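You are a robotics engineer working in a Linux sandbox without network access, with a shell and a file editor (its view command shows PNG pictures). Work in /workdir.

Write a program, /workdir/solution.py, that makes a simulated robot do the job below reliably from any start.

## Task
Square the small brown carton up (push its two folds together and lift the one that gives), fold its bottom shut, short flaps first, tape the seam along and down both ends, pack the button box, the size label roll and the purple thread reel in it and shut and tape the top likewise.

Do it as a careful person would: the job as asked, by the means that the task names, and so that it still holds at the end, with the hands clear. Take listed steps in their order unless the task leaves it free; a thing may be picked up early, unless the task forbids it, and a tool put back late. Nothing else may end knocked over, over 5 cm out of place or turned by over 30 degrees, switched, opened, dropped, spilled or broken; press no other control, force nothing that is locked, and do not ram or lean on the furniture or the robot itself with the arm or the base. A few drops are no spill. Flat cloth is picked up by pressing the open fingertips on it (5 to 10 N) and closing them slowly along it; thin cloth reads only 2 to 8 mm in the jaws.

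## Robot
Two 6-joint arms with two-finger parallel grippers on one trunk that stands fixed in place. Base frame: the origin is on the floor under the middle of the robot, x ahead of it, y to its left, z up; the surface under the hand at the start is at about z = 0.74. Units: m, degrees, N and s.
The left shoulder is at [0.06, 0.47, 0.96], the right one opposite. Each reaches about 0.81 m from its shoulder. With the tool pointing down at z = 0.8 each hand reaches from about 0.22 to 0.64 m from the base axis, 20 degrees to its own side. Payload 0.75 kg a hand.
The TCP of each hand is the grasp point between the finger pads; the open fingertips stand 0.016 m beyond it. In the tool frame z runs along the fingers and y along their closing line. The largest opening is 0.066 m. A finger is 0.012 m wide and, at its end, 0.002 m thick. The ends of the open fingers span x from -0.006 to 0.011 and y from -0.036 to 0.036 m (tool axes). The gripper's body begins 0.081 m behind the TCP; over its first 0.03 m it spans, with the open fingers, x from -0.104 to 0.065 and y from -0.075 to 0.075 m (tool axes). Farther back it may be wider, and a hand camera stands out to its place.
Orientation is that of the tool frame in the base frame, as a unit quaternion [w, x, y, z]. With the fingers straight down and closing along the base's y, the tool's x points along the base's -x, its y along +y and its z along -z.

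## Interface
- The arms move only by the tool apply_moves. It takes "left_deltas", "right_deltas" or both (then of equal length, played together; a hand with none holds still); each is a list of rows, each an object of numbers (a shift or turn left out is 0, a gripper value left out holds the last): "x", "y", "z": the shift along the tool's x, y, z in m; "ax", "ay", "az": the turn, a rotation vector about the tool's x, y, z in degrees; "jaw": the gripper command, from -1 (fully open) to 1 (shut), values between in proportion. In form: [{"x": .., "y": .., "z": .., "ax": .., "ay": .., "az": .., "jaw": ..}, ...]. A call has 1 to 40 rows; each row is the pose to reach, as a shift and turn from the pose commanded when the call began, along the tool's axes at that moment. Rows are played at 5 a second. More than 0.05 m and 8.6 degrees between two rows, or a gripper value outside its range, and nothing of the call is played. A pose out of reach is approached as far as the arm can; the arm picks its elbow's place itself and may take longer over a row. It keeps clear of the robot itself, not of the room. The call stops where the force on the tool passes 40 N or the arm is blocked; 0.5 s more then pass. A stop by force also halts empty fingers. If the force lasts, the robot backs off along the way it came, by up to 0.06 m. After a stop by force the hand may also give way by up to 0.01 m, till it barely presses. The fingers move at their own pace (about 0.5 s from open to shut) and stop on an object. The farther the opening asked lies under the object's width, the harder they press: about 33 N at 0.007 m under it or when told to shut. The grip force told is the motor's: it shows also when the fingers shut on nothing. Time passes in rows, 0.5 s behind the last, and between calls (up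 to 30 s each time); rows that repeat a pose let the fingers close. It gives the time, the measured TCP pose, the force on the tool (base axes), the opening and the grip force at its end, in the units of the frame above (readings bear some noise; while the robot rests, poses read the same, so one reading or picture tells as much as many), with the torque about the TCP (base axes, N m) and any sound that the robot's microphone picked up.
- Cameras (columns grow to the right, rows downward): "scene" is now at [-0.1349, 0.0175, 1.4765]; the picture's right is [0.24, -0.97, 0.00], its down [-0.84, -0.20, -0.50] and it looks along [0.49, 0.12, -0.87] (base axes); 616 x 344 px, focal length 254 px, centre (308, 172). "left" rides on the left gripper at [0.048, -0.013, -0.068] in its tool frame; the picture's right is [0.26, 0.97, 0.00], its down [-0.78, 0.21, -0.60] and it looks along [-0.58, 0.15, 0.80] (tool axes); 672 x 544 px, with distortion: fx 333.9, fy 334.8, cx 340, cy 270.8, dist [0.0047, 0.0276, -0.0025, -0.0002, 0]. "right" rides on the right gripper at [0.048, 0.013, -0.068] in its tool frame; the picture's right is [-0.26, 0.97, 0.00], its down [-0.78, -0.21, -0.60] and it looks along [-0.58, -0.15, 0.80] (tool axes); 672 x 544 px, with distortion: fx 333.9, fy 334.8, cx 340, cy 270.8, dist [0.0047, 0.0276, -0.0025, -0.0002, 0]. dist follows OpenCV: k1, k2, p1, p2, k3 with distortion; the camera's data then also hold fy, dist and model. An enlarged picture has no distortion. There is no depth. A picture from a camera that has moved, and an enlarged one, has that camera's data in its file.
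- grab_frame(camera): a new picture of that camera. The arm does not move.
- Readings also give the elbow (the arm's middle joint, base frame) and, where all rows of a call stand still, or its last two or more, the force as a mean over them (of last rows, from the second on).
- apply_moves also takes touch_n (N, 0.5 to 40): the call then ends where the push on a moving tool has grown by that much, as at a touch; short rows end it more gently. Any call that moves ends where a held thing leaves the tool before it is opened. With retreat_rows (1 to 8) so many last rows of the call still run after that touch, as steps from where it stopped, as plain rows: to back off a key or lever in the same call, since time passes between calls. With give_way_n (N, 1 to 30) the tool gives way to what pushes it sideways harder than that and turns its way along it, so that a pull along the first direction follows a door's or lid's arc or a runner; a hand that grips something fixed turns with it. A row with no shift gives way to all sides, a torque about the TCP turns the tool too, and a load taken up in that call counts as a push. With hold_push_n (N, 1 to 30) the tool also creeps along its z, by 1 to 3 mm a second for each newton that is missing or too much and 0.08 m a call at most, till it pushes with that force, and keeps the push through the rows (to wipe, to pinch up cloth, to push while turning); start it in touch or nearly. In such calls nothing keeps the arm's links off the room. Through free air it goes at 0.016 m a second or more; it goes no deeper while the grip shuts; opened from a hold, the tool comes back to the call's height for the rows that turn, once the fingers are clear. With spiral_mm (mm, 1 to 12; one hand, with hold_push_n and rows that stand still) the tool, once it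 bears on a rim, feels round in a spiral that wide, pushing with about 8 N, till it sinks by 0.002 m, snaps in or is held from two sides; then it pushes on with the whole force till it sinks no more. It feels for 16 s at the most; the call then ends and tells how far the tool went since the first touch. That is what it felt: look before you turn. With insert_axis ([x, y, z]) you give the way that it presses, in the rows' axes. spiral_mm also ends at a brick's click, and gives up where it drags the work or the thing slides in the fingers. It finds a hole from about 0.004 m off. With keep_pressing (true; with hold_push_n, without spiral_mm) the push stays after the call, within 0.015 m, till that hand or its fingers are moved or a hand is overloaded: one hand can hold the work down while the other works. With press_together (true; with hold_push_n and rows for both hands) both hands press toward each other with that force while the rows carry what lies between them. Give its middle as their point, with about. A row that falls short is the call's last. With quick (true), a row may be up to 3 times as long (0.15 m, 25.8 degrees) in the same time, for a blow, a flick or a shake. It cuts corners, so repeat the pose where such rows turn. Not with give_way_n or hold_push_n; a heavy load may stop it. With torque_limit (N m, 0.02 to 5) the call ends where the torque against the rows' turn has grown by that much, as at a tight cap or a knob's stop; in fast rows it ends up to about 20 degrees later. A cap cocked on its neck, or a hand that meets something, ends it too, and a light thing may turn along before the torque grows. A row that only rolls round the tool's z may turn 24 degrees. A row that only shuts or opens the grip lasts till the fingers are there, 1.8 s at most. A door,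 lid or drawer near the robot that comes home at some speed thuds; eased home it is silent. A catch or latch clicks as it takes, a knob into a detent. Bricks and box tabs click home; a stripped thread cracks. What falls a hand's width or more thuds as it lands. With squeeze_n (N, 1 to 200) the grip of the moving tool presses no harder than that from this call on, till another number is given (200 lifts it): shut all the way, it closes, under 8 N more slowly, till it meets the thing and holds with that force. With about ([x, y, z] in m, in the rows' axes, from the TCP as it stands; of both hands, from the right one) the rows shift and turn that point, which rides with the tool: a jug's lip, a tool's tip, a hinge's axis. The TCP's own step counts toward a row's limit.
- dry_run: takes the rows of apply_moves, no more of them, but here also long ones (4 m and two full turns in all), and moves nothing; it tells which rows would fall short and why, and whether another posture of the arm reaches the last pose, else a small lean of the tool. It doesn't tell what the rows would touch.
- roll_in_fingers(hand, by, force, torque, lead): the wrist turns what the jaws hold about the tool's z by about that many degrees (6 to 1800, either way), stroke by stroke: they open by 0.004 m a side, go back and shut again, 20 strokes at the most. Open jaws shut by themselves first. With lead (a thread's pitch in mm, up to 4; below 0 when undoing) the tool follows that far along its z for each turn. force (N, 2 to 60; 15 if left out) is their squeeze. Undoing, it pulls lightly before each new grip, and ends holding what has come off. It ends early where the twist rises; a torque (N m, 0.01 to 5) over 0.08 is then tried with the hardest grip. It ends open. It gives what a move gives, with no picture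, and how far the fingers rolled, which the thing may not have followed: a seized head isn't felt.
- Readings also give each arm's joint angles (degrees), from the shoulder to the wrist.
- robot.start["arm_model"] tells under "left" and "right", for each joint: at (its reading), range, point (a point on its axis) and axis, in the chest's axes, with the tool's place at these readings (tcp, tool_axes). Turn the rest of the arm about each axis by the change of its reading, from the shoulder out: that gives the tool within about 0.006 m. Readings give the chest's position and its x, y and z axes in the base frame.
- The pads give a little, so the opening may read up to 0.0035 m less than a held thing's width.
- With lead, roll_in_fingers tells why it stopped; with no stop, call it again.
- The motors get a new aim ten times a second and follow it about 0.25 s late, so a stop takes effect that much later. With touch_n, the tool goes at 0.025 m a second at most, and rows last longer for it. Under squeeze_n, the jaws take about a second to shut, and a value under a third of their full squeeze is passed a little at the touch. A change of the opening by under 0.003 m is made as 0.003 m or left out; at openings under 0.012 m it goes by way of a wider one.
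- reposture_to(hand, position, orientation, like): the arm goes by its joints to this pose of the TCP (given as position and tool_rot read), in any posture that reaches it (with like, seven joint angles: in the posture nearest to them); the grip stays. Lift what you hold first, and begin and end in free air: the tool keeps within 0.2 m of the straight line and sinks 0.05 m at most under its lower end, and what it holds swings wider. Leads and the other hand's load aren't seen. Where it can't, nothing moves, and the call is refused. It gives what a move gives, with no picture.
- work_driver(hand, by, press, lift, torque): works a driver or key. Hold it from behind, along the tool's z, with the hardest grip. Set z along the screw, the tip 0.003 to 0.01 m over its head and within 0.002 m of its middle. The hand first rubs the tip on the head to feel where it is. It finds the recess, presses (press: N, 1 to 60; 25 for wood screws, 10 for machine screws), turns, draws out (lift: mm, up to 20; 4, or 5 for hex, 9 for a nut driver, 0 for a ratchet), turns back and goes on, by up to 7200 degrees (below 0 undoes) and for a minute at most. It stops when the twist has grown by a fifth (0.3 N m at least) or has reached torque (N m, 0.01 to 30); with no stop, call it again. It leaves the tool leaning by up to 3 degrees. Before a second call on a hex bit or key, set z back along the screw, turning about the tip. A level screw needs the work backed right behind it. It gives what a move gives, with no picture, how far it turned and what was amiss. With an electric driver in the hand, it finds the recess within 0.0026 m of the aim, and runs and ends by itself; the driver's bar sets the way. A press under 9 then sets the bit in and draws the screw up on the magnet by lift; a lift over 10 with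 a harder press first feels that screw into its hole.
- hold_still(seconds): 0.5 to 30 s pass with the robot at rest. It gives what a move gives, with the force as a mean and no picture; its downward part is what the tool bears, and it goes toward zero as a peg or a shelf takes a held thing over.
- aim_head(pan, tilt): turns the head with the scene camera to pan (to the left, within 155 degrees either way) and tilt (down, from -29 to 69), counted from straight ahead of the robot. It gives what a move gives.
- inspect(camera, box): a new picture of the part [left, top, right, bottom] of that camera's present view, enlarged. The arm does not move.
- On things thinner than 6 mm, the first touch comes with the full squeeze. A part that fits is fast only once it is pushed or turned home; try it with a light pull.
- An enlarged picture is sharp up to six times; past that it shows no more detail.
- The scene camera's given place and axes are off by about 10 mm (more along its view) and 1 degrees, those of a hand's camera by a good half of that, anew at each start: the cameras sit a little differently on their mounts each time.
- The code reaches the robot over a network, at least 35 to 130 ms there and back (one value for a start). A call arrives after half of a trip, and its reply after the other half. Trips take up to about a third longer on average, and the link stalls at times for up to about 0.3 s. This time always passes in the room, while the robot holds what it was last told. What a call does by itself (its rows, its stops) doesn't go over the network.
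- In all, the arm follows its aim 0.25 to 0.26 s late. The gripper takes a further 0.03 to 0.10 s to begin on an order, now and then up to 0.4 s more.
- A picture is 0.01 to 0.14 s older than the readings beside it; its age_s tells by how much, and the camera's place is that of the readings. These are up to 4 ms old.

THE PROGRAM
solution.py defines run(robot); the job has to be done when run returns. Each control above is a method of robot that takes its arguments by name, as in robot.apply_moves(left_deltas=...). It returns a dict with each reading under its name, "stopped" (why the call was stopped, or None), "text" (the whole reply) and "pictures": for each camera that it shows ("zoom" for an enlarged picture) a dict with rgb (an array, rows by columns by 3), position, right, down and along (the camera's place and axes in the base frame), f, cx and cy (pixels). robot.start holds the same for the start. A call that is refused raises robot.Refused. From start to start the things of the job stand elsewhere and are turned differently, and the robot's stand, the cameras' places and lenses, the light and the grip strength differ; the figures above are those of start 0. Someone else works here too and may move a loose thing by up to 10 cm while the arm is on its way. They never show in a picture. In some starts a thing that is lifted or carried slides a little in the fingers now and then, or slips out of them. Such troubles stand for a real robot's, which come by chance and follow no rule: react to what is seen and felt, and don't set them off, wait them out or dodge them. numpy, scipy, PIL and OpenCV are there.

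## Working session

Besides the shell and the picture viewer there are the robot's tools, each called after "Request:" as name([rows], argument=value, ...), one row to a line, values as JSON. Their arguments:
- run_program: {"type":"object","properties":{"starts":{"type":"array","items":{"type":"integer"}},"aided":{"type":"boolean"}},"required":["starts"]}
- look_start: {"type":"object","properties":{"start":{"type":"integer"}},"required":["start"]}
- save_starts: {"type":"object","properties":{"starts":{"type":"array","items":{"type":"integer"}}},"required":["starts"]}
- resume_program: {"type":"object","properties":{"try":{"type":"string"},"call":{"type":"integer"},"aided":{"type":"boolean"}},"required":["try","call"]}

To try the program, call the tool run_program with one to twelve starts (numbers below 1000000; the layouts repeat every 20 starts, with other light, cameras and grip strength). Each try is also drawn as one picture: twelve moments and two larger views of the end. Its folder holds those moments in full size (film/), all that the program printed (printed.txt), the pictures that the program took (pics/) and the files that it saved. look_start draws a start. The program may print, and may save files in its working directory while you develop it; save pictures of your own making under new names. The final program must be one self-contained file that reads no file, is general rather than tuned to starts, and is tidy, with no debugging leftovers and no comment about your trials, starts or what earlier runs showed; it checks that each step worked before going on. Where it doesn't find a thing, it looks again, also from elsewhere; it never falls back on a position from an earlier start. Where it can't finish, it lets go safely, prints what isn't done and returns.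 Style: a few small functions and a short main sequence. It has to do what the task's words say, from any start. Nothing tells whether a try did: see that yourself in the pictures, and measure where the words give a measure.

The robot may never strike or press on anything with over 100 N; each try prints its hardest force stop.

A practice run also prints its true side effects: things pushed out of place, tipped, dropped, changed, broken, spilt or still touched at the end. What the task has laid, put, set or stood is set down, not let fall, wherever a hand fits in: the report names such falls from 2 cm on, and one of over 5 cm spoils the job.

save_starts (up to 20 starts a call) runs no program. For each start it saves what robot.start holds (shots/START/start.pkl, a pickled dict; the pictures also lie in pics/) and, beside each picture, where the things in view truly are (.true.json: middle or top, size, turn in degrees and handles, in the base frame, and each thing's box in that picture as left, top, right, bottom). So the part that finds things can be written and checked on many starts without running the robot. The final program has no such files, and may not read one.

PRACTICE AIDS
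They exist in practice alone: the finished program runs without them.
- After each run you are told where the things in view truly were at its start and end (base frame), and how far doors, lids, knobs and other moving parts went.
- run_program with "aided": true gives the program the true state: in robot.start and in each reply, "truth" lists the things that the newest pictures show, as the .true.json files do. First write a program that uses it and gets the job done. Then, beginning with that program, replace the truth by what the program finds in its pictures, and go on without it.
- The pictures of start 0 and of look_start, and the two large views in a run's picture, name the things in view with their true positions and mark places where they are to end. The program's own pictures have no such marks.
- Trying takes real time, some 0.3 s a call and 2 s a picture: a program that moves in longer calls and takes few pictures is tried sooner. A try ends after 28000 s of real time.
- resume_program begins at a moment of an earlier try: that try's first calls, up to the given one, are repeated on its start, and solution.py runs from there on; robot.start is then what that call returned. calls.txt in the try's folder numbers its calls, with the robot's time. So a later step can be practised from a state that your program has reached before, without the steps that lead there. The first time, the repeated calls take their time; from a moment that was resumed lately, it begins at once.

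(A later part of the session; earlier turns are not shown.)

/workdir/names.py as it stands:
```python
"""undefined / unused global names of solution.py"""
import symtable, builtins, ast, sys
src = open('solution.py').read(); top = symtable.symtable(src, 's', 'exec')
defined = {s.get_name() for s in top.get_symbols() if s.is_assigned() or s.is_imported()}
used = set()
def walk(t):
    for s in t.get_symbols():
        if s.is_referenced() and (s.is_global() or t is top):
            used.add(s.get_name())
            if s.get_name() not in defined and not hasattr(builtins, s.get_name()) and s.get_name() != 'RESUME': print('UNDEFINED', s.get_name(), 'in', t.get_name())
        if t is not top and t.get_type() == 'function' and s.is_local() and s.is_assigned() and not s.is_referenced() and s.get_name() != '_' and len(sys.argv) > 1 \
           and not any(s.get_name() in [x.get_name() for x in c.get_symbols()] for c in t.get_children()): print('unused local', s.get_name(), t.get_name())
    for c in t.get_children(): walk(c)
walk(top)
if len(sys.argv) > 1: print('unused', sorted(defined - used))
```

```bash
cd /workdir && cat src/e_shut.py src/f_goods.py
```

```text
# ---------------------------------------------------------------- folding

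def bending_path(hinge, inward, upright, lean, fold):
    """The hand first leans over with the pinched flap, then opens and presses it on with the outer fingertip."""
    axis = np.cross(Z, inward)
    # fold, lean, jaw and how far below the flap the hand aims
    keys = [(0, 0, 0, 0.002), (lean, lean, 0, 0.01), (lean + 4, lean, 0.008, 0.01), (lean + 17, lean - 6, 0.04, 0.009), (fold, 0, 0.04, 0.005)]
    stages = np.vstack([np.linspace(a, b, count + 1)[1:] for a, b, count in zip(keys, keys[1:], (11, 1, 4, 10))])
    return [(hinge + rot(axis, a) @ (0.043 * Z - 0.0015 * inward) - load * Z + rot(axis, b) @ inward * jaw / 2, rot(axis, b) @ upright, jaw)
            for a, b, jaw, load in stages]


def bend_flap(rig, hinge, inward, lean, fold):
    arm = rig.right
    upright = max((frame(-Z, k * inward) for k in (1, -1)), key=lambda R: arm.margin(bending_path(hinge, inward, R, 25, fold)))
    path = max((bending_path(hinge, inward, upright, lean - less, fold) for less in (0, 3, 6, 9)), key=lambda way: min(0, arm.margin(way)))
    rig.travel({arm: (hinge + 0.1 * Z, upright, 0.045)})
    arm.move(hinge + 0.043 * Z, step=0.012)
    rig.settle(arm)
    arm.grip(SHUT)
    arm.follow(path, step=0.01, turn=6)


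def fold_short_flap(rig, side):
    """Bends a short flap in and creases it against its wall, so that it stays down."""
    arm, box = rig.right, see_box(rig)
    hinge, inward = box.wall(side, 0)
    hinge = hinge + 0.015 * box.axes[1]
    bend_flap(rig, hinge, inward, 58, 115)
    arm.shift(0.06 * Z, step=0.008)
    astride = hinge + 0.012 * inward
    arm.move(astride + 0.045 * Z, jaw=OPEN)
    rig.settle(arm)
    arm.move(astride - 0.034 * Z, step=0.008)
    rig.settle(arm)
    arm.grip(0.03)
    rig.wait(30)
    arm.grip(0.05)
    arm.shift(0.07 * Z, step=0.004)
    rig.carton = box.with_flap('short_flaps', side, 90)
    rig.park(arm, clear=box.rim + FLAP + 0.03)


def fold_short_flaps(rig):
    for side in (-1, 1):
        fold_short_flap(rig, side)


def fold_long_flap(rig, arm):
    """Lays the shut fingers' underside on the edge of the long flap on the arm's side and leads that edge down."""
    box, load = see_box(rig, 'long_flaps'), 0.028 if arm is rig.left else 0.015
    (hinge, inward), first = box.wall(0, arm.side), box.long_flaps[arm is rig.left]

    def pose(fold, below):
        R = aim(box.yaw + 33 - 90 * arm.side, np.interp(fold, [35, 85], [10, 45]))
        return hinge + FLAP * (cos(fold) * Z + sin(fold) * inward) - R @ [0.0105, 0, -0.017] - below * Z, R, SHUT

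    rig.travel({arm: pose(first, -0.04 - FLAP * (1 - cos(first)))})
    arm.move(*pose(first, -0.01), step=0.01)
    rig.settle(arm)
    arm.follow([pose(first + 2, 0.004), pose(first + 8, 0.6 * load)], step=0.004)
    arm.follow([pose(fold, load) for fold in np.linspace(first + 16, 90, 12)], step=0.004)
    rig.wait(20)
    arm.follow([pose(80, 0), pose(55, -0.01), pose(55, -0.05)], step=0.006)
    rig.carton = box.with_flap('long_flaps', arm.side, 55)
    rig.park(arm, clear=0)


def fold_long_flaps(rig):
    for arm in (rig.right, rig.left):
        fold_long_flap(rig, arm)
    if min(see_box(rig, 'long_flaps').long_flaps) < 38:
        raise Failed('the long flaps did not stay folded')


# ---------------------------------------------------------------- taping

# the gun lies on its side: x from the handle toward the roller, z along the roller
GUN_GRIP = np.array([0.0583, 0, 0.0107]), frame(sin(40) * X - cos(40) * Z, -Y)
ROLLER = np.array([0.2345, -0.031, 0.029])
GUN_TAPE = [np.vstack([cylinder(0.0125, (0.005, 0.053), *ROLLER[:2]), cuboid((0.1717,), (0.053,), (0.005, 0.053))]),
            cylinder(0.0505, (0.005, 0.053), 0.128, 0.028)]
GUN_HULL = np.vstack([*GUN_TAPE, cuboid((-0.06,), (-0.011, 0.011), (0.011, 0.047))])


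def in_hand(points, grip):
    """Points of the gun in the tool's frame."""
    return (points - grip[0]) @ grip[1]


def gun_pose(box, grip, along, above_rim, pitch, across=0.0):
    """The hand's pose that puts the gun's roller at a place on the seam's line, with the gun pitched down."""
    u, v = box.axes
    nose = cos(pitch) * u - sin(pitch) * Z
    R = np.column_stack([nose, np.cross(-v, nose), -v]) @ grip[1]
    return box.point(along, across, above_rim) - R @ in_hand(ROLLER, grip), R


def gun_aloft(rig):
    """The pose by way of which the gun is carried to the carton and back."""
    y = min(rig.gun.middle[1], rig.carton.middle[1] - 0.38)
    return gun_pose(Box(np.array([0.45, y, TABLE]), SEAM_YAW), GUN_GRIP, 0, 0.05, 65)


def gun_lying(rig, gun, grip=GUN_GRIP):
    """The hand's way from above down to the lying gun, rolled a little where the wrist would be at its limit."""
    p = gun.point(*grip[0])
    ways = [[(p + up * Z, rot(Z, gun.yaw) @ rot(X, roll) @ rot(Y, -raised) @ GUN_GRIP[1]) for up, raised in ((0.075, 10), (0.045, 4), (0, 0))]
            for roll in (0, 4, -4)]
    return max(ways, key=lambda way: min(0, rig.right.margin(way)))


def see_grip(rig):
    """How the gun has come to sit in the hand, seen against the bare table beside the carton; None if it has slipped too far."""
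    def grip(k):
        return GUN_GRIP[0] + k[0] * X, rot(Y, k[1]) @ GUN_GRIP[1]

    def solids(k):
        return [p + in_hand(points, grip(k)) @ R.T for points in GUN_TAPE]

    arm = rig.right
    arm.move(*gun_pose(rig.carton, GUN_GRIP, 0.12, 0.87 - rig.carton.rim, 85, across=-0.17))
    view, (p, R) = rig.look(arm.where(in_hand(ROLLER, GUN_GRIP)) + 0.03 * Z, 0.25), arm.measured()
    votes = view.votes(view.card | view.masks['red'])
    fits = [climb(lambda k: view.support(solids(k), votes), [0, turn], [0.004, 1.5]) for turn in (-3, -12, 6)]
    slid, turned = max(fits, key=lambda k: view.support(solids(k), votes))
    return grip((slid, turned)) if abs(slid) < 0.02 and -24 < turned < 6 else None


def take_gun(rig):
    """Picks the gun up and sees how it sits; tells whether it is fit to work with."""
    arm, (above, near, lying) = rig.right, gun_lying(rig, rig.gun)
    rig.travel({arm: (*above, OPEN)})
    arm.move(*near, step=0.012)
    rig.settle(arm)
    if has_moved(rig, rig.gun) or not arm.move(*lying, step=0.005):
        raise Dropped('the tape gun is not where it was')
    rig.gun_home = rig.gun_home or replace(rig.gun)
    arm.take(0.016)
    arm.hull = np.vstack([HAND_HULL, in_hand(GUN_HULL, GUN_GRIP)])
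    arm.follow([near, above], step=0.01)
    rig.travel({arm: gun_aloft(rig)})
    rig.grip = see_grip(rig)
    return rig.grip is not None


def put_gun_back(rig):
    arm, (above, near, lying) = rig.right, gun_lying(rig, rig.gun_home, rig.grip or GUN_GRIP)
    arm.move(*gun_aloft(rig))
    rig.travel({arm: above})
    rig.settle(arm)
    arm.follow([near, lying], step=0.005)
    arm.grip(OPEN)
    arm.follow([near, above], step=0.015)
    rig.park(arm, clear=0)


def sliding_paths(gun, home):
    """The ways in which a hand that holds the handle from above can slide the lying gun home."""
    turn = wrap(home.yaw - gun.yaw)
    stages = [replace(gun, middle=gun.point(0.09) + k * (home.point(0.09) - gun.point(0.09)) - 0.09 * heading(gun.yaw + k * turn),
                      yaw=gun.yaw + k * turn) for k in np.linspace(0, 1, 13)]
    for count, flip, lean in product((13, 7), (1, -1), (0, 20, 40, -15)):
        R = frame(sin(lean) * X - cos(lean) * Z, flip * Y)
        yield [(stage.point(0.035 + 0.0005 * lean, 0, 0.014), rot(Z, stage.yaw) @ R) for stage in stages[:count]]


def tidy_gun(rig):
    """Finds the gun, and slides it back to where it was first found if it has fallen elsewhere."""
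    arm, home = rig.right, rig.gun_home
    for _ in range(4):
        locate(rig, rig.gun)
        if home is None or norm(rig.gun.point(0.09) - home.point(0.09)) < 0.025 and abs(wrap(rig.gun.yaw - home.yaw)) < 12:
            return
        path = max(sliding_paths(rig.gun, home), key=lambda way: min(5, arm.margin(way)) + len(way) / 3)
        rig.travel({arm: (path[0][0] + 0.09 * Z, path[0][1], OPEN)})
        rig.settle(arm)
        arm.move(path[0][0], step=0.008)
        arm.grip(SHUT)
        arm.follow([(p + 0.004 * Z, R) for p, R in path] + path[-1:], step=0.012, turn=4)
        arm.grip(OPEN)
        rig.park(arm)


def hold_down(rig, along, across, above, R, jaw):
    """Brings the left fingertips in from the side and presses them on the carton's top."""
    arm, box = rig.left, rig.carton
    rig.travel({arm: (box.point(along, 0.11, 0.07), R, jaw)})
    arm.move(box.point(along, 0.075, above))
    rig.settle(arm, within=0.003)
    arm.move(box.point(along, across, above), step=0.012)
    arm.move(box.point(along, across, -0.022), step=0.004)


def let_up(rig):
    rig.left.move(at_height(rig.left.p, rig.carton.rim + 0.03), step=0.005)
    rig.left.follow([(rig.left.p + 0.09 * rig.carton.axes[1] + up * Z,) for up in (0, 0.04)])


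def roll(rig, *places, step=0.004):
    """Leads the gun's roller through places on the seam's line and gives what was heard meanwhile."""
    rig.heard = ''
    rig.right.follow([gun_pose(rig.carton, rig.grip, *place) for place in places], step=step, turn=2.5)
    return rig.heard


def tape_far_end(rig):
    """Rolls up the far wall, harder each time, till the tape is heard to come off the roll."""
    roll(rig, (0.135, 0.05, 90, -0.15), (0.135, 0.05, 97), step=0.02)
    for pressed in (0.082, 0.074, 0.066):
        roll(rig, (0.13, -0.05, 97), step=0.012)
        rig.settle(rig.right, point=in_hand(ROLLER, rig.grip))
        heard = roll(rig, (pressed, -0.05, 97, 0.008), (pressed, -0.008, 97, 0.008))
        if heard.rfind('rip') > heard.rfind('snap'):
            return True
        roll(rig, (0.135, -0.008, 97))
    return False


def tape_top(rig):
    """Rolls along the seam; half way, the left hand changes over from before the roller to behind it."""
    heard = roll(rig, (0.094, 0.014, 97), (0.075, 0.014, 97), (0.06, 0.003, 97), (-0.005, 0.003, 97))
    let_up(rig)
    heard += roll(rig, (-0.02, 0.003, 80))
    hold_down(rig, 0.05, 0.01, 0.025, aim(rig.carton.yaw - 65, 26), SHUT)
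    heard += roll(rig, (-0.085, 0.003, 85), (-0.115, 0.003, 85))
    return 'snap' not in heard


def tape_near_end(rig):
    """Turns the gun round the edge, rolls down the near wall and pulls away till the tape parts."""
    roll(rig, (-0.122, 0.008, 70), (-0.126, 0.008, 42), (-0.128, -0.02, 42), (-0.088, -0.022, 42), (-0.088, -0.048, 42))
    roll(rig, (-0.135, -0.048, 45), (-0.15, 0, 60), (-0.15, 0.06, 65), step=0.008)


def tape_seam(rig):
    """Holds the flaps down and lays one strip; tells whether the tape was heard to run all the way."""
    box = see_box(rig, 'long_flaps')
    hold_down(rig, -0.05, 0, 0.07, aim(box.yaw - 47, 38), OPEN)
    rig.carton = replace(box, long_flaps=(90, 90))
    ran = tape_far_end(rig) and tape_top(rig)
    if ran:
        tape_near_end(rig)
    else:
        rig.right.shift(0.08 * Z, step=0.008)
    let_up(rig)
    rig.park(rig.left, clear=0)
    return ran


def tape_shows(rig):
    """Whether the tape is seen to lie all along the seam and down the near wall."""
    box = see_box(rig)
    view, across = rig.look(box.point(0, 0, -0.03), 0.22), (-0.01, 0.01)
    patches = [cuboid((along, along + 0.02), across, (0,)) for along in np.arange(-0.08, 0.07, 0.02)]
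    patches += [cuboid((-LENGTH / 2 - BOARD,), across, (-depth, -depth - 0.012)) for depth in (0.008, 0.02)]
    return min(view.share([np.array([box.point(*corner) for corner in patch])], view.tape) for patch in patches) > 0.6


def tape(rig):
    """Tapes the seam, anew where the gun slips or the strip falls short, and leaves the gun in its place."""
    tidy_gun(rig)
    for _ in range(6):
        ran = False
        with rig.attempt():
            ran = take_gun(rig) and tape_seam(rig)
            put_gun_back(rig)
        tidy_gun(rig)
        if ran and tape_shows(rig):
            return
    raise Failed('the tape would not hold')


# ---------------------------------------------------------------- turning over

def turn_over(rig):
    """Takes the carton between the open jaws of both hands, by two opposite corners, and rolls it over."""
    box, arms = see_box(rig), (rig.left, rig.right)
    u, v = box.axes
    axis, half_diagonal = unit(u - v), (box.corner(1, -1) - box.corner(-1, 1)) / 2
    turn = -86 - yaw_of(axis)

    def poses(middle, gap, turned=0.0, roll=0.0):
        M, pitch = rot(Z, turned) @ rot(axis, roll), 37 * cos(roll)
        return {arm: (middle + arm.side * M @ ((0.033 - 0.006 * abs(sin(pitch))) * axis - half_diagonal - gap * unit(half_diagonal)),
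                      M @ aim(yaw_of(arm.side * axis), pitch) @ rot(Z, 180), OPEN) for arm in arms}

    def go(stages, **options):
        return rig.move({arm: [poses(*stage)[arm] for stage in stages] for arm in arms}, **options)

    start, aloft = at_height(box.middle, WALL_MIDDLE - 0.018), np.array([0.42, -0.12, 0.95])
    end = at_height(box.middle, RIM_ON_BOTTOM - HEIGHT / 2 + 0.018)
    rig.travel(poses(start + 0.14 * Z, 0.04))
    go([(start, 0.04)], step=0.015)
    rig.settle(*arms)
    go([(start, -0.014)], step=0.004)
    go([(start + 0.09 * Z, -0.014), (aloft, -0.014, turn)], step=0.01)
    go([(aloft, -0.014, turn, roll) for roll in np.linspace(0, 180, 38)])
    go([(end + 0.09 * Z, -0.014, turn, 180), (end - 0.004 * Z, -0.014, turn, 180)], step=0.006)
    go([(end, 0.045, turn, 180)], step=0.005)
    rig.carton = Box(box.middle, box.yaw + turn - 90, 90, RIM_ON_BOTTOM)
    rig.park(*arms)


# ---------------------------------------------------------------- handling the goods

CARRY_HEIGHT = 0.975


def grasp(thing, yaw, pitch):
    """The hand's pose on a thing's top; a long thing is taken nearer to its far end."""
    length, width, height = thing.size
    return thing.point(up=height - 0.016) + 0.4 * (length - width) * heading(yaw), aim(yaw, pitch)


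def grasp_yaws(thing):
    return thing.yaw + np.arange(0, 360, 20 if thing.round else 180)


def ease(rig, arm, thing, yaw, pitch):
    """The least room, in mm or degrees, that a grasp leaves to the arm's limits and to the things around."""
    p, R = grasp(thing, yaw, pitch)
    hand, others = p + HAND_HULL @ R.T, [other for other in rig.goods if other.name != thing.name]
    if isinstance(rig.carton, Box):
        others.append(Thing('', (LENGTH + 0.01, WIDTH + 0.01, HEIGHT + FLAP), [], None, rig.carton.middle, rig.carton.yaw))
    leaflet = (rig.back + 0.55 * (hand[:, 2] - TABLE) - hand[:, 0])[hand[:, 2] > 0.83].min()
    return min(arm.margin([(p, R)]) + 3, 1000 * min(leaflet, arm.deck_room(p, R), *(other.gap(hand) for other in others)))


def packing_grasp(rig, thing, yaws):
    """The right hand's best grasp that is steep enough to stand the thing in the carton: (ease, yaw, pitch)."""
    return max((min(12, ease(rig, rig.right, thing, yaw, pitch)) - abs(pitch - 80) / 4, yaw, pitch)
               for yaw in yaws for pitch in (88, 80, 72, 64))


def pick_up(rig, arm, thing, yaw, pitch):
    p, R = grasp(thing, yaw, pitch)
    rig.travel({arm: (at_height(p, CARRY_HEIGHT), R, OPEN)})
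    arm.move(p + 0.06 * Z, R)
    rig.settle(arm)
    if has_moved(rig, thing) or not arm.move(p, step=0.008):
        raise Dropped(f'{thing.name} is not where it was')
    arm.take(thing.size[1] - 0.008)
    arm.move(p + 0.05 * Z, step=0.015)


def set_down(rig, arm, thing, above, pose):
    """Lowers the held thing from a point above its place, till it is there or stands on something, and lets go."""
    p, R = pose
    arm.move(above, R)
    rig.settle(arm)
    arm.move(p + 0.06 * Z, step=0.008)
    for _ in range(3):
        if arm.move(p, step=0.005, touch_n=15):
            break
    arm.grip(thing.size[1] + 0.01)
    arm.follow([(p + 0.06 * Z, R), (above,)], step=0.01)


def free_places(rig, thing, keep_clear):
    """The thing at each place of bare table that is clear of some points."""
    view = rig.look(np.array([0.42, 0.06, TABLE]), 0.38)
    bare = view.table | (view.outline(placed([1.1 * solid for solid, _, _ in thing.parts], *thing.middle[:2], thing.yaw)) > 0)
    foot = np.vstack([cylinder(0.6 * thing.size[0], (0,)), cylinder(0.02, (0,), -0.035)])
    places = [replace(thing, middle=middle, yaw=60) for middle in cuboid(np.arange(0.29, 0.6, 0.015), np.arange(-0.05, 0.22, 0.015), (TABLE,))]
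    return [place for place in places if place.gap(keep_clear) > 0.012 and bare[view.outline([place.middle + foot]) > 0].mean() > 0.97]


def ways_aside(rig, thing, keep_clear):
    """The ways to move a thing to a free place, each with its merit: it is easy, and the right hand can take it from there."""
    places = [(packing_grasp(rig, place, [place.yaw])[0], place) for place in free_places(rig, thing, keep_clear)]
    for arm, pitch in product((rig.left, rig.right), (80, 70, 60, 50)):
        first, yaw = max((ease(rig, arm, thing, yaw, pitch), yaw) for yaw in grasp_yaws(thing))
        for later, place in sorted(places, key=lambda pair: -pair[0])[:8]:
            second, last_yaw = max((ease(rig, arm, place, yaw, pitch), yaw) for yaw in grasp_yaws(place))
            yield min(first, second, later + 3, 10) + later / 4 + pitch / 10, arm, thing, yaw, pitch, place, last_yaw


def set_aside(rig, things, keep_clear):
    """Moves the handiest of some things to a free place, if there is one."""
    ways = [way for thing in things for way in ways_aside(rig, thing, keep_clear)]
    if ways:
        _, arm, thing, yaw, pitch, place, last_yaw = max(ways, key=lambda way: way[0])
        p, R = grasp(place, last_yaw, pitch)
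        with rig.attempt():
            pick_up(rig, arm, thing, yaw, pitch)
            arm.shift(0.035 * Z)
            rig.travel({arm: (p + 0.085 * Z, R)})
            set_down(rig, arm, thing, p + 0.08 * Z, (p - 0.002 * Z, R))
            thing.middle, thing.yaw = place.middle, place.yaw
        locate(rig, thing)


def make_room(rig):
    """Moves the goods off the places that the carton and the left hand are going to need."""
    flat, spot = flat_place(rig, see_flat(rig)), work_spot(rig)
    p, R = pin(flat, 0.007)
    needed = np.vstack([p + HAND_HULL @ R.T, *(cylinder(radius, (TABLE,), *spot[:2]) for radius in (0.05, 0.09, 0.122)),
                        *(flat.point(along, across) for along, across in product((0.025, 0.055), np.linspace(-EDGE, EDGE, 13)))])
    for _ in range(5):
        set_aside(rig, [thing for thing in rig.goods if thing.gap(needed) < 0.004], needed)
    rig.spot = work_spot(rig)


def packing_poses(box, thing, yaw, pitch):
    """The hand's poses that stand the held thing in its slot, leaning so that the hand fits between the flaps."""
    (along, across), (p, R) = thing.slot, grasp(thing, yaw, pitch)
    length, width, height = thing.size
    body = cylinder(width / 2, (0, height)) if thing.round else cuboid((-length / 2, length / 2), (-width / 2, width / 2), (0, height))
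    body = (placed([body], *thing.middle[:2], thing.yaw)[0] - p) @ R
    for slack in (0, 8, -8):
        R = rot(box.axes[1], -np.degrees(6.2 * along)) @ aim(box.yaw + np.copysign(90, across) + slack, 79)
        yield at_height(box.point(along, across) - R @ body.mean(0), TABLE + 2 * BOARD + 0.001 - (body @ R[2]).min()), R


def put_in(rig, thing, yaw, pitch):
    """Stands the held thing on the carton's floor."""
    def best_pose(box):
        return max(packing_poses(box, thing, yaw, pitch), key=lambda pose: min(5, arm.margin([pose])))

    arm = rig.right
    arm.move(at_height(arm.p, CARRY_HEIGHT), step=0.02)
    rig.travel({arm: (at_height(rig.carton.middle, CARRY_HEIGHT), best_pose(rig.carton)[1])})
    box = see_box(rig)
    p, R = best_pose(box)
    above = p + (HEIGHT + FLAP + 0.015) * Z - np.copysign(0.014, thing.slot[1]) * box.axes[1]
    set_down(rig, arm, thing, above, (p, R))


def pack(rig):
    """Puts the goods in with the right hand, the handiest first; what it cannot get at is first brought nearer."""
    least_ease = 2
    for _ in range(12):
        for thing in rig.goods:
            locate(rig, thing)
        (room, yaw, pitch), thing = max(((packing_grasp(rig, t, grasp_yaws(t)), t) for t in rig.goods), key=lambda pair: pair[0])
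        if room < least_ease:
            set_aside(rig, rig.goods, cylinder(0.1, (TABLE,), *rig.carton.middle[:2]))
            least_ease -= 3
            continue
        with rig.attempt():
            pick_up(rig, rig.right, thing, yaw, pitch)
            put_in(rig, thing, yaw, pitch)
            rig.goods.remove(thing)
            least_ease = 2
        if not rig.goods:
            return
    raise Failed(' and '.join(thing.name for thing in rig.goods) + ' could not be put in')
```

```bash
cd /workdir && cat dev/x2.py dev/zdbg.py build.sh ls.sh
```

```text
def look(rig):
    snap(half=0.22)
CLOSE = [set_in_place, fold_short_flaps, set_in_place, fold_long_flaps, tape]
TEST = [survey, calibrate, find_everything, make_room, open_and_stand, square_up, *CLOSE, turn_over, set_in_place, pack, *CLOSE, look]
def run(robot): run_steps(robot, TEST)

# ================= debug layer
import builtins, pickle, base64, zlib, os, traceback, time
np.set_printoptions(suppress=True, linewidth=200, precision=3)
_log = open('log.txt', 'w'); _rd = open('reads.pkl', 'wb'); _T = {}; G = [None]
def log(*a): builtins.print(*a, file=_log, flush=True)
def mm(v): return '(' + ' '.join('%d' % round(1000 * x) for x in v) + ')'
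_call = Rig.call
def _logged(self, name, **kw):
    try: r = _call(self, name, **kw)
    except self.robot.Refused as e:
        log('  REFUSED', name, str(e)[:200]); raise
    self.n = getattr(self, 'n', 0) + 1
    new = {t['name'].replace('small brown carton', 'c').strip(): t for t in (r.get('truth') or [])}; _T.update(new)
    pickle.dump((self.n, dict({k: v for k, v in r.items() if k not in ('pictures', 'arm_model')}, sent=(self.left.sent, self.right.sent)), dict(_T), name, self.camera_error, self.colour_gain, self.left.offsets.copy(), self.right.offsets.copy()), _rd); _rd.flush()
    if r.get('heard') and set(r['heard'].split(', ')) != {'rip'}: log('  #%d heard' % self.n, r['heard'])
    if r.get('stopped') and 'touch_n' not in kw: log('  #%d STOP' % self.n, str(r['stopped'])[:120])
    if 'out of reach' in r.get('text', ''): log('  #%d SHORT' % self.n, [l for l in r['text'].split('\n') if 'out of reach' in l][0][:200])
    return r
Rig.call = _logged
def show(tag, *arms):
    rig = G[0]; s = '#%d %s' % (rig.n, tag)
    for a in arms:
        s += ' |%s %s e%s F%s w%.1f' % (a.name[0].upper(), mm(a.where()), mm(a.where() - a.p), mm(np.array(a.reading('ft_force')) / 1000), 1000 * a.reading('width'))
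    log(s)
def tr():
    c = _T.get('c')
    if not c: return
    s = 'true %s yaw %s tilt %s z %s;' % (mm(c['centre']), c['yaw'], c['tilt'], c['foot_top_z'])
    s += ' '.join('%s=%s' % (''.join(w[0] if w not in ('back', 'bottom') else w[:2] for w in k.split()[1:]), v['now']) for k, v in sorted(_T.items()) if 'now' in v and k.startswith('c ') and abs(v['now']) > 0.5)
    log('    ', s)
def true_box():
    c = np.array(_T['c']['centre']); b = np.array(_T['c back wall']['centre'])
    return (c + b) / 2, _T['c']['yaw'], _T['c left wall']['now']
def snap(point=None, half=0.28):
    rig = G[0]; c = rig.carton
    rig.look(point if point is not None else (c.point(0.16, 0, 0.04) if isinstance(c, Flat) else c.point(0)), half); tr()
def checkpoint(rig, k):
    d = {key: v for key, v in vars(rig).items() if key not in ('robot', 'last', 'left', 'right')}
    d['scene'] = dict(rig.scene, rgb=np.zeros((344, 616, 3), np.uint8))
    def plain(v):
        if isinstance(v, list): return [plain(x) for x in v]
        return ('@', type(v).__name__, {a: plain(b) for a, b in vars(v).items()}) if hasattr(v, '__dataclass_fields__') else v
    arms = [{key: v for key, v in vars(a).items() if key != 'rig'} for a in (rig.left, rig.right)]
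    blob = base64.b64encode(zlib.compress(pickle.dumps(({key: plain(v) for key, v in d.items()}, arms, dict(_T))))).decode()
    with open('ck.txt', 'a') as f: f.write('%s %d %s\n' % (k, rig.n, blob))
def begin(robot):
    robot.start.setdefault('pictures', {}).setdefault('scene', None)
    rig = G[0] = Rig(robot); rig.n = 0
    if 'RESUME' not in globals(): return rig, 0
    d, arms, T = pickle.loads(zlib.decompress(base64.b64decode(RESUME[1]))); _T.update(T)
    def rich(v):
        if isinstance(v, list): return [rich(x) for x in v]
        if isinstance(v, tuple) and len(v) == 3 and isinstance(v[0], str) and v[0] == '@':
            o = object.__new__(globals()[v[1]]); vars(o).update({a: rich(b) for a, b in v[2].items()}); return o
        return v
    vars(rig).update({k: rich(v) for k, v in d.items()})
    for a, s in zip((rig.left, rig.right), arms): vars(a).update(s)
    return rig, RESUME[0]
def run_steps(robot, steps):
    rig, first = begin(robot)
    try:
        for k, step in enumerate(steps):
            if k < first: continue
            checkpoint(rig, k); log('== %d %s #%d t=%.0f' % (k, step.__name__, rig.n, rig.last['clock']))
            step(rig); tr()
        checkpoint(rig, len(steps)); log('== end #%d t=%.0f' % (rig.n, rig.last['clock']))
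    except Exception:
        e = sys.exc_info(); log('FAILED', repr(e[1]), ' < '.join('%s:%d' % (f.name, f.lineno) for f in traceback.extract_tb(e[2])[::-1][:5])); tr()
    rig.wait(0.5)
def watch(name, after):
    f = globals()[name]
    def g(*a, **k):
        r = f(*a, **k); after(r, *a, **k); return r
    g.__name__ = name; globals()[name] = g
def _flat(r, *a, **k):
    if 'c' in _T: log('    Flat', mm(r.point(0.095)[:2]), 'yaw %.1f' % r.yaw, 'err', mm((r.point(0.095) - _T['c']['centre'])[:2]), '%.1f' % (r.yaw - _T['c']['yaw']))
watch('see_flat', _flat)
watch('fit_calibration', lambda r, rig, *a: log('    cal', r.count(rig.left), r.count(rig.right), mm(rig.camera_error[:3]), np.degrees(rig.camera_error[3:]).round(1), 'L', rig.left.offsets.round(1), 'R', rig.right.offsets.round(1)) if a[1] < 0.02 else 0)
_N = {'the thread reel': 'purple thread reel', 'the label roll': 'size label roll', 'the button box': 'button box', 'the tape gun': 'red tape gun'}
def _thing(r, rig, th):
    t = _T.get(_N[th.name])
    log('    %s %s %.0f' % (th.name, mm(th.middle[:2]), th.yaw), 'err ' + mm((th.middle - (t['handles'][0] if 'handles' in t else t['centre']))[:2]) if t else '')
watch('locate', _thing)
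import sys
_tf = open('trace.txt', 'w')
def truth_line():
    c = _T.get('c')
    if not c: return ''
    s = '%s y%.0f t%.0f z%s ' % (mm(c['centre']), c['yaw'], c['tilt'], mm(c['foot_top_z']))
    return s + ' '.join('%s=%.0f' % (''.join(w[0] if w not in ('back', 'bottom') else w[:2] for w in k.split()[1:]), v['now']) for k, v in sorted(_T.items()) if 'now' in v and k.startswith('c ') and abs(v['now']) > 2 and 'back wall' not in k and 'right wall' not in k)
_call2 = Rig.call
def _traced(self, name, **kw):
    r = _call2(self, name, **kw)
    f = sys._getframe(1); names = []
    while f and f.f_code.co_name != 'run_steps':
        if f.f_code.co_name not in ('g', '<lambda>', '<genexpr>', '<listcomp>', 'move', 'follow', 'shift'): names.append('%s%d' % (f.f_code.co_name[:9], f.f_lineno) if len(names) else f.f_code.co_name[:9] + str(f.f_lineno))
        f = f.f_back
    s = '#%d t%.0f %s' % (self.n, self.last['clock'], '<'.join(names[:2]))
    for a in (self.left, self.right):
        if a.name + '_deltas' in kw: s += ' |%s %s e%s F%s w%.0f' % (a.name[0].upper(), mm(a.where()), mm(a.where() - a.p), mm(np.array(a.reading('ft_force')) / 1000), 1000 * a.reading('width'))
    g = [t for t in (r.get('truth') or []) if t['name'] == 'red tape gun']
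    if g and len(self.right.hull) > len(HAND_HULL) and 'right_deltas' in kw and 'c back wall' in _T and g[0]['centre'][2] > 0.85:
        g = g[0]; m, yaw, _ = true_box(); m[2] = _T['c']['foot_top_z'][1]; grip = getattr(self, 'grip', None) or GUN_GRIP
        if isinstance(self.carton, Box): m[2] = self.carton.rim
        loc = lambda P: mm((P - m) @ rot(Z, wrap(yaw + 33, 180) - 33)); Gm = self.right.measured()[1] @ grip[1].T
        h = np.array(g['handles'][0]); e = unit(np.array(g['centre']) - h); w = unit(Gm[:, 2] - e * (e @ Gm[:, 2])); A = cos(10.9) * e - sin(10.9) * np.cross(w, e)
        s += ' ROLLER est%s true%s' % (loc(self.right.where(in_hand(ROLLER, grip))), loc(h + 0.2345 * A - 0.031 * np.cross(w, A)))
    t = truth_line()
    if t != getattr(_traced, 'old', ''): s += ' || ' + t; _traced.old = t
    if r.get('heard'): s += ' HEARD ' + str(r['heard'])
    if r.get('stopped'): s += ' STOP ' + ('touch' if 'touch_n' in kw else str(r['stopped'])[:90])
    builtins.print(s, file=_tf, flush=True)
    return r
Rig.call = _traced
def _box(r, *a, **k):
    if 'c back wall' in _T:
        c, yaw, ang = true_box()
        log('    box #%d' % G[0].n, mm(r.middle[:2]), 'yaw %.1f angle %.1f flaps %s' % (r.yaw, r.angle, np.round(r.long_flaps)), 'err', mm((r.middle - c)[:2]), '%.1f' % wrap(r.yaw - yaw, 180), 'true angle', ang)
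watch('see_box', _box)
watch('see_lifted', lambda r, *a: (log('    opened %.0f tilt %.0f' % (r.opening, r.tilt), truth_line()), _flat(r)))
watch('see_grip', lambda r, *a: log('    GRIP', r and (mm(r[0] - GUN_GRIP[0]), turn_between(np.eye(3), r[1] @ GUN_GRIP[1].T).round(1))))
Dropped.__init__ = lambda self, why: (log('  #%d DROPPED' % G[0].n, why), Exception.__init__(self, why))[1]
watch('has_moved', lambda r, rig, th: r and log('    MOVED', th.name))
watch('tape_shows', lambda r, *a: log('    TAPE shows', r))
watch('tape_seam', lambda r, *a: log('    TAPE ran', r))
#!/bin/bash
# ./build.sh dev/xN.py [run:step]  -> solution.py with the debug layer;  ./build.sh -> final
cd /workdir; cat src/*.py > solution.py
[ -z "$1" ] && { python3 names.py all; exit; }
cat dev/zdbg.py $1 >> solution.py; python3 names.py
if [ -n "$2" ]; then d=$(ls -d runs/${2%%:*}* | head -1); l=$(grep "^${2##*:} " $d/ck.txt | tail -1); set -- $l; echo "RESUME = ($1, '$3')" >> solution.py; echo "resume $(basename $d) call $2"; fi
#!/bin/bash
# short log: run [tail] [width]
d=$(ls -d /workdir/runs/$1* | tail -1); echo "-- $(basename $d)"
uniq $d/log.txt | grep -v "^     true\|    the .* err" | sed 's/ flaps \[0. 0.\]//; s/ angle 90.0//; s/; the commanded.*//; s/stopped in //; s/true angle/ta/' | tail -${2:-30} | cut -c1-${3:-130}
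```

```bash
cd /workdir && ./build.sh dev/x2.py && ls runs | tail -5
```

```text
077_start3
078_start0
078_start12
078_start17
078_start3
```

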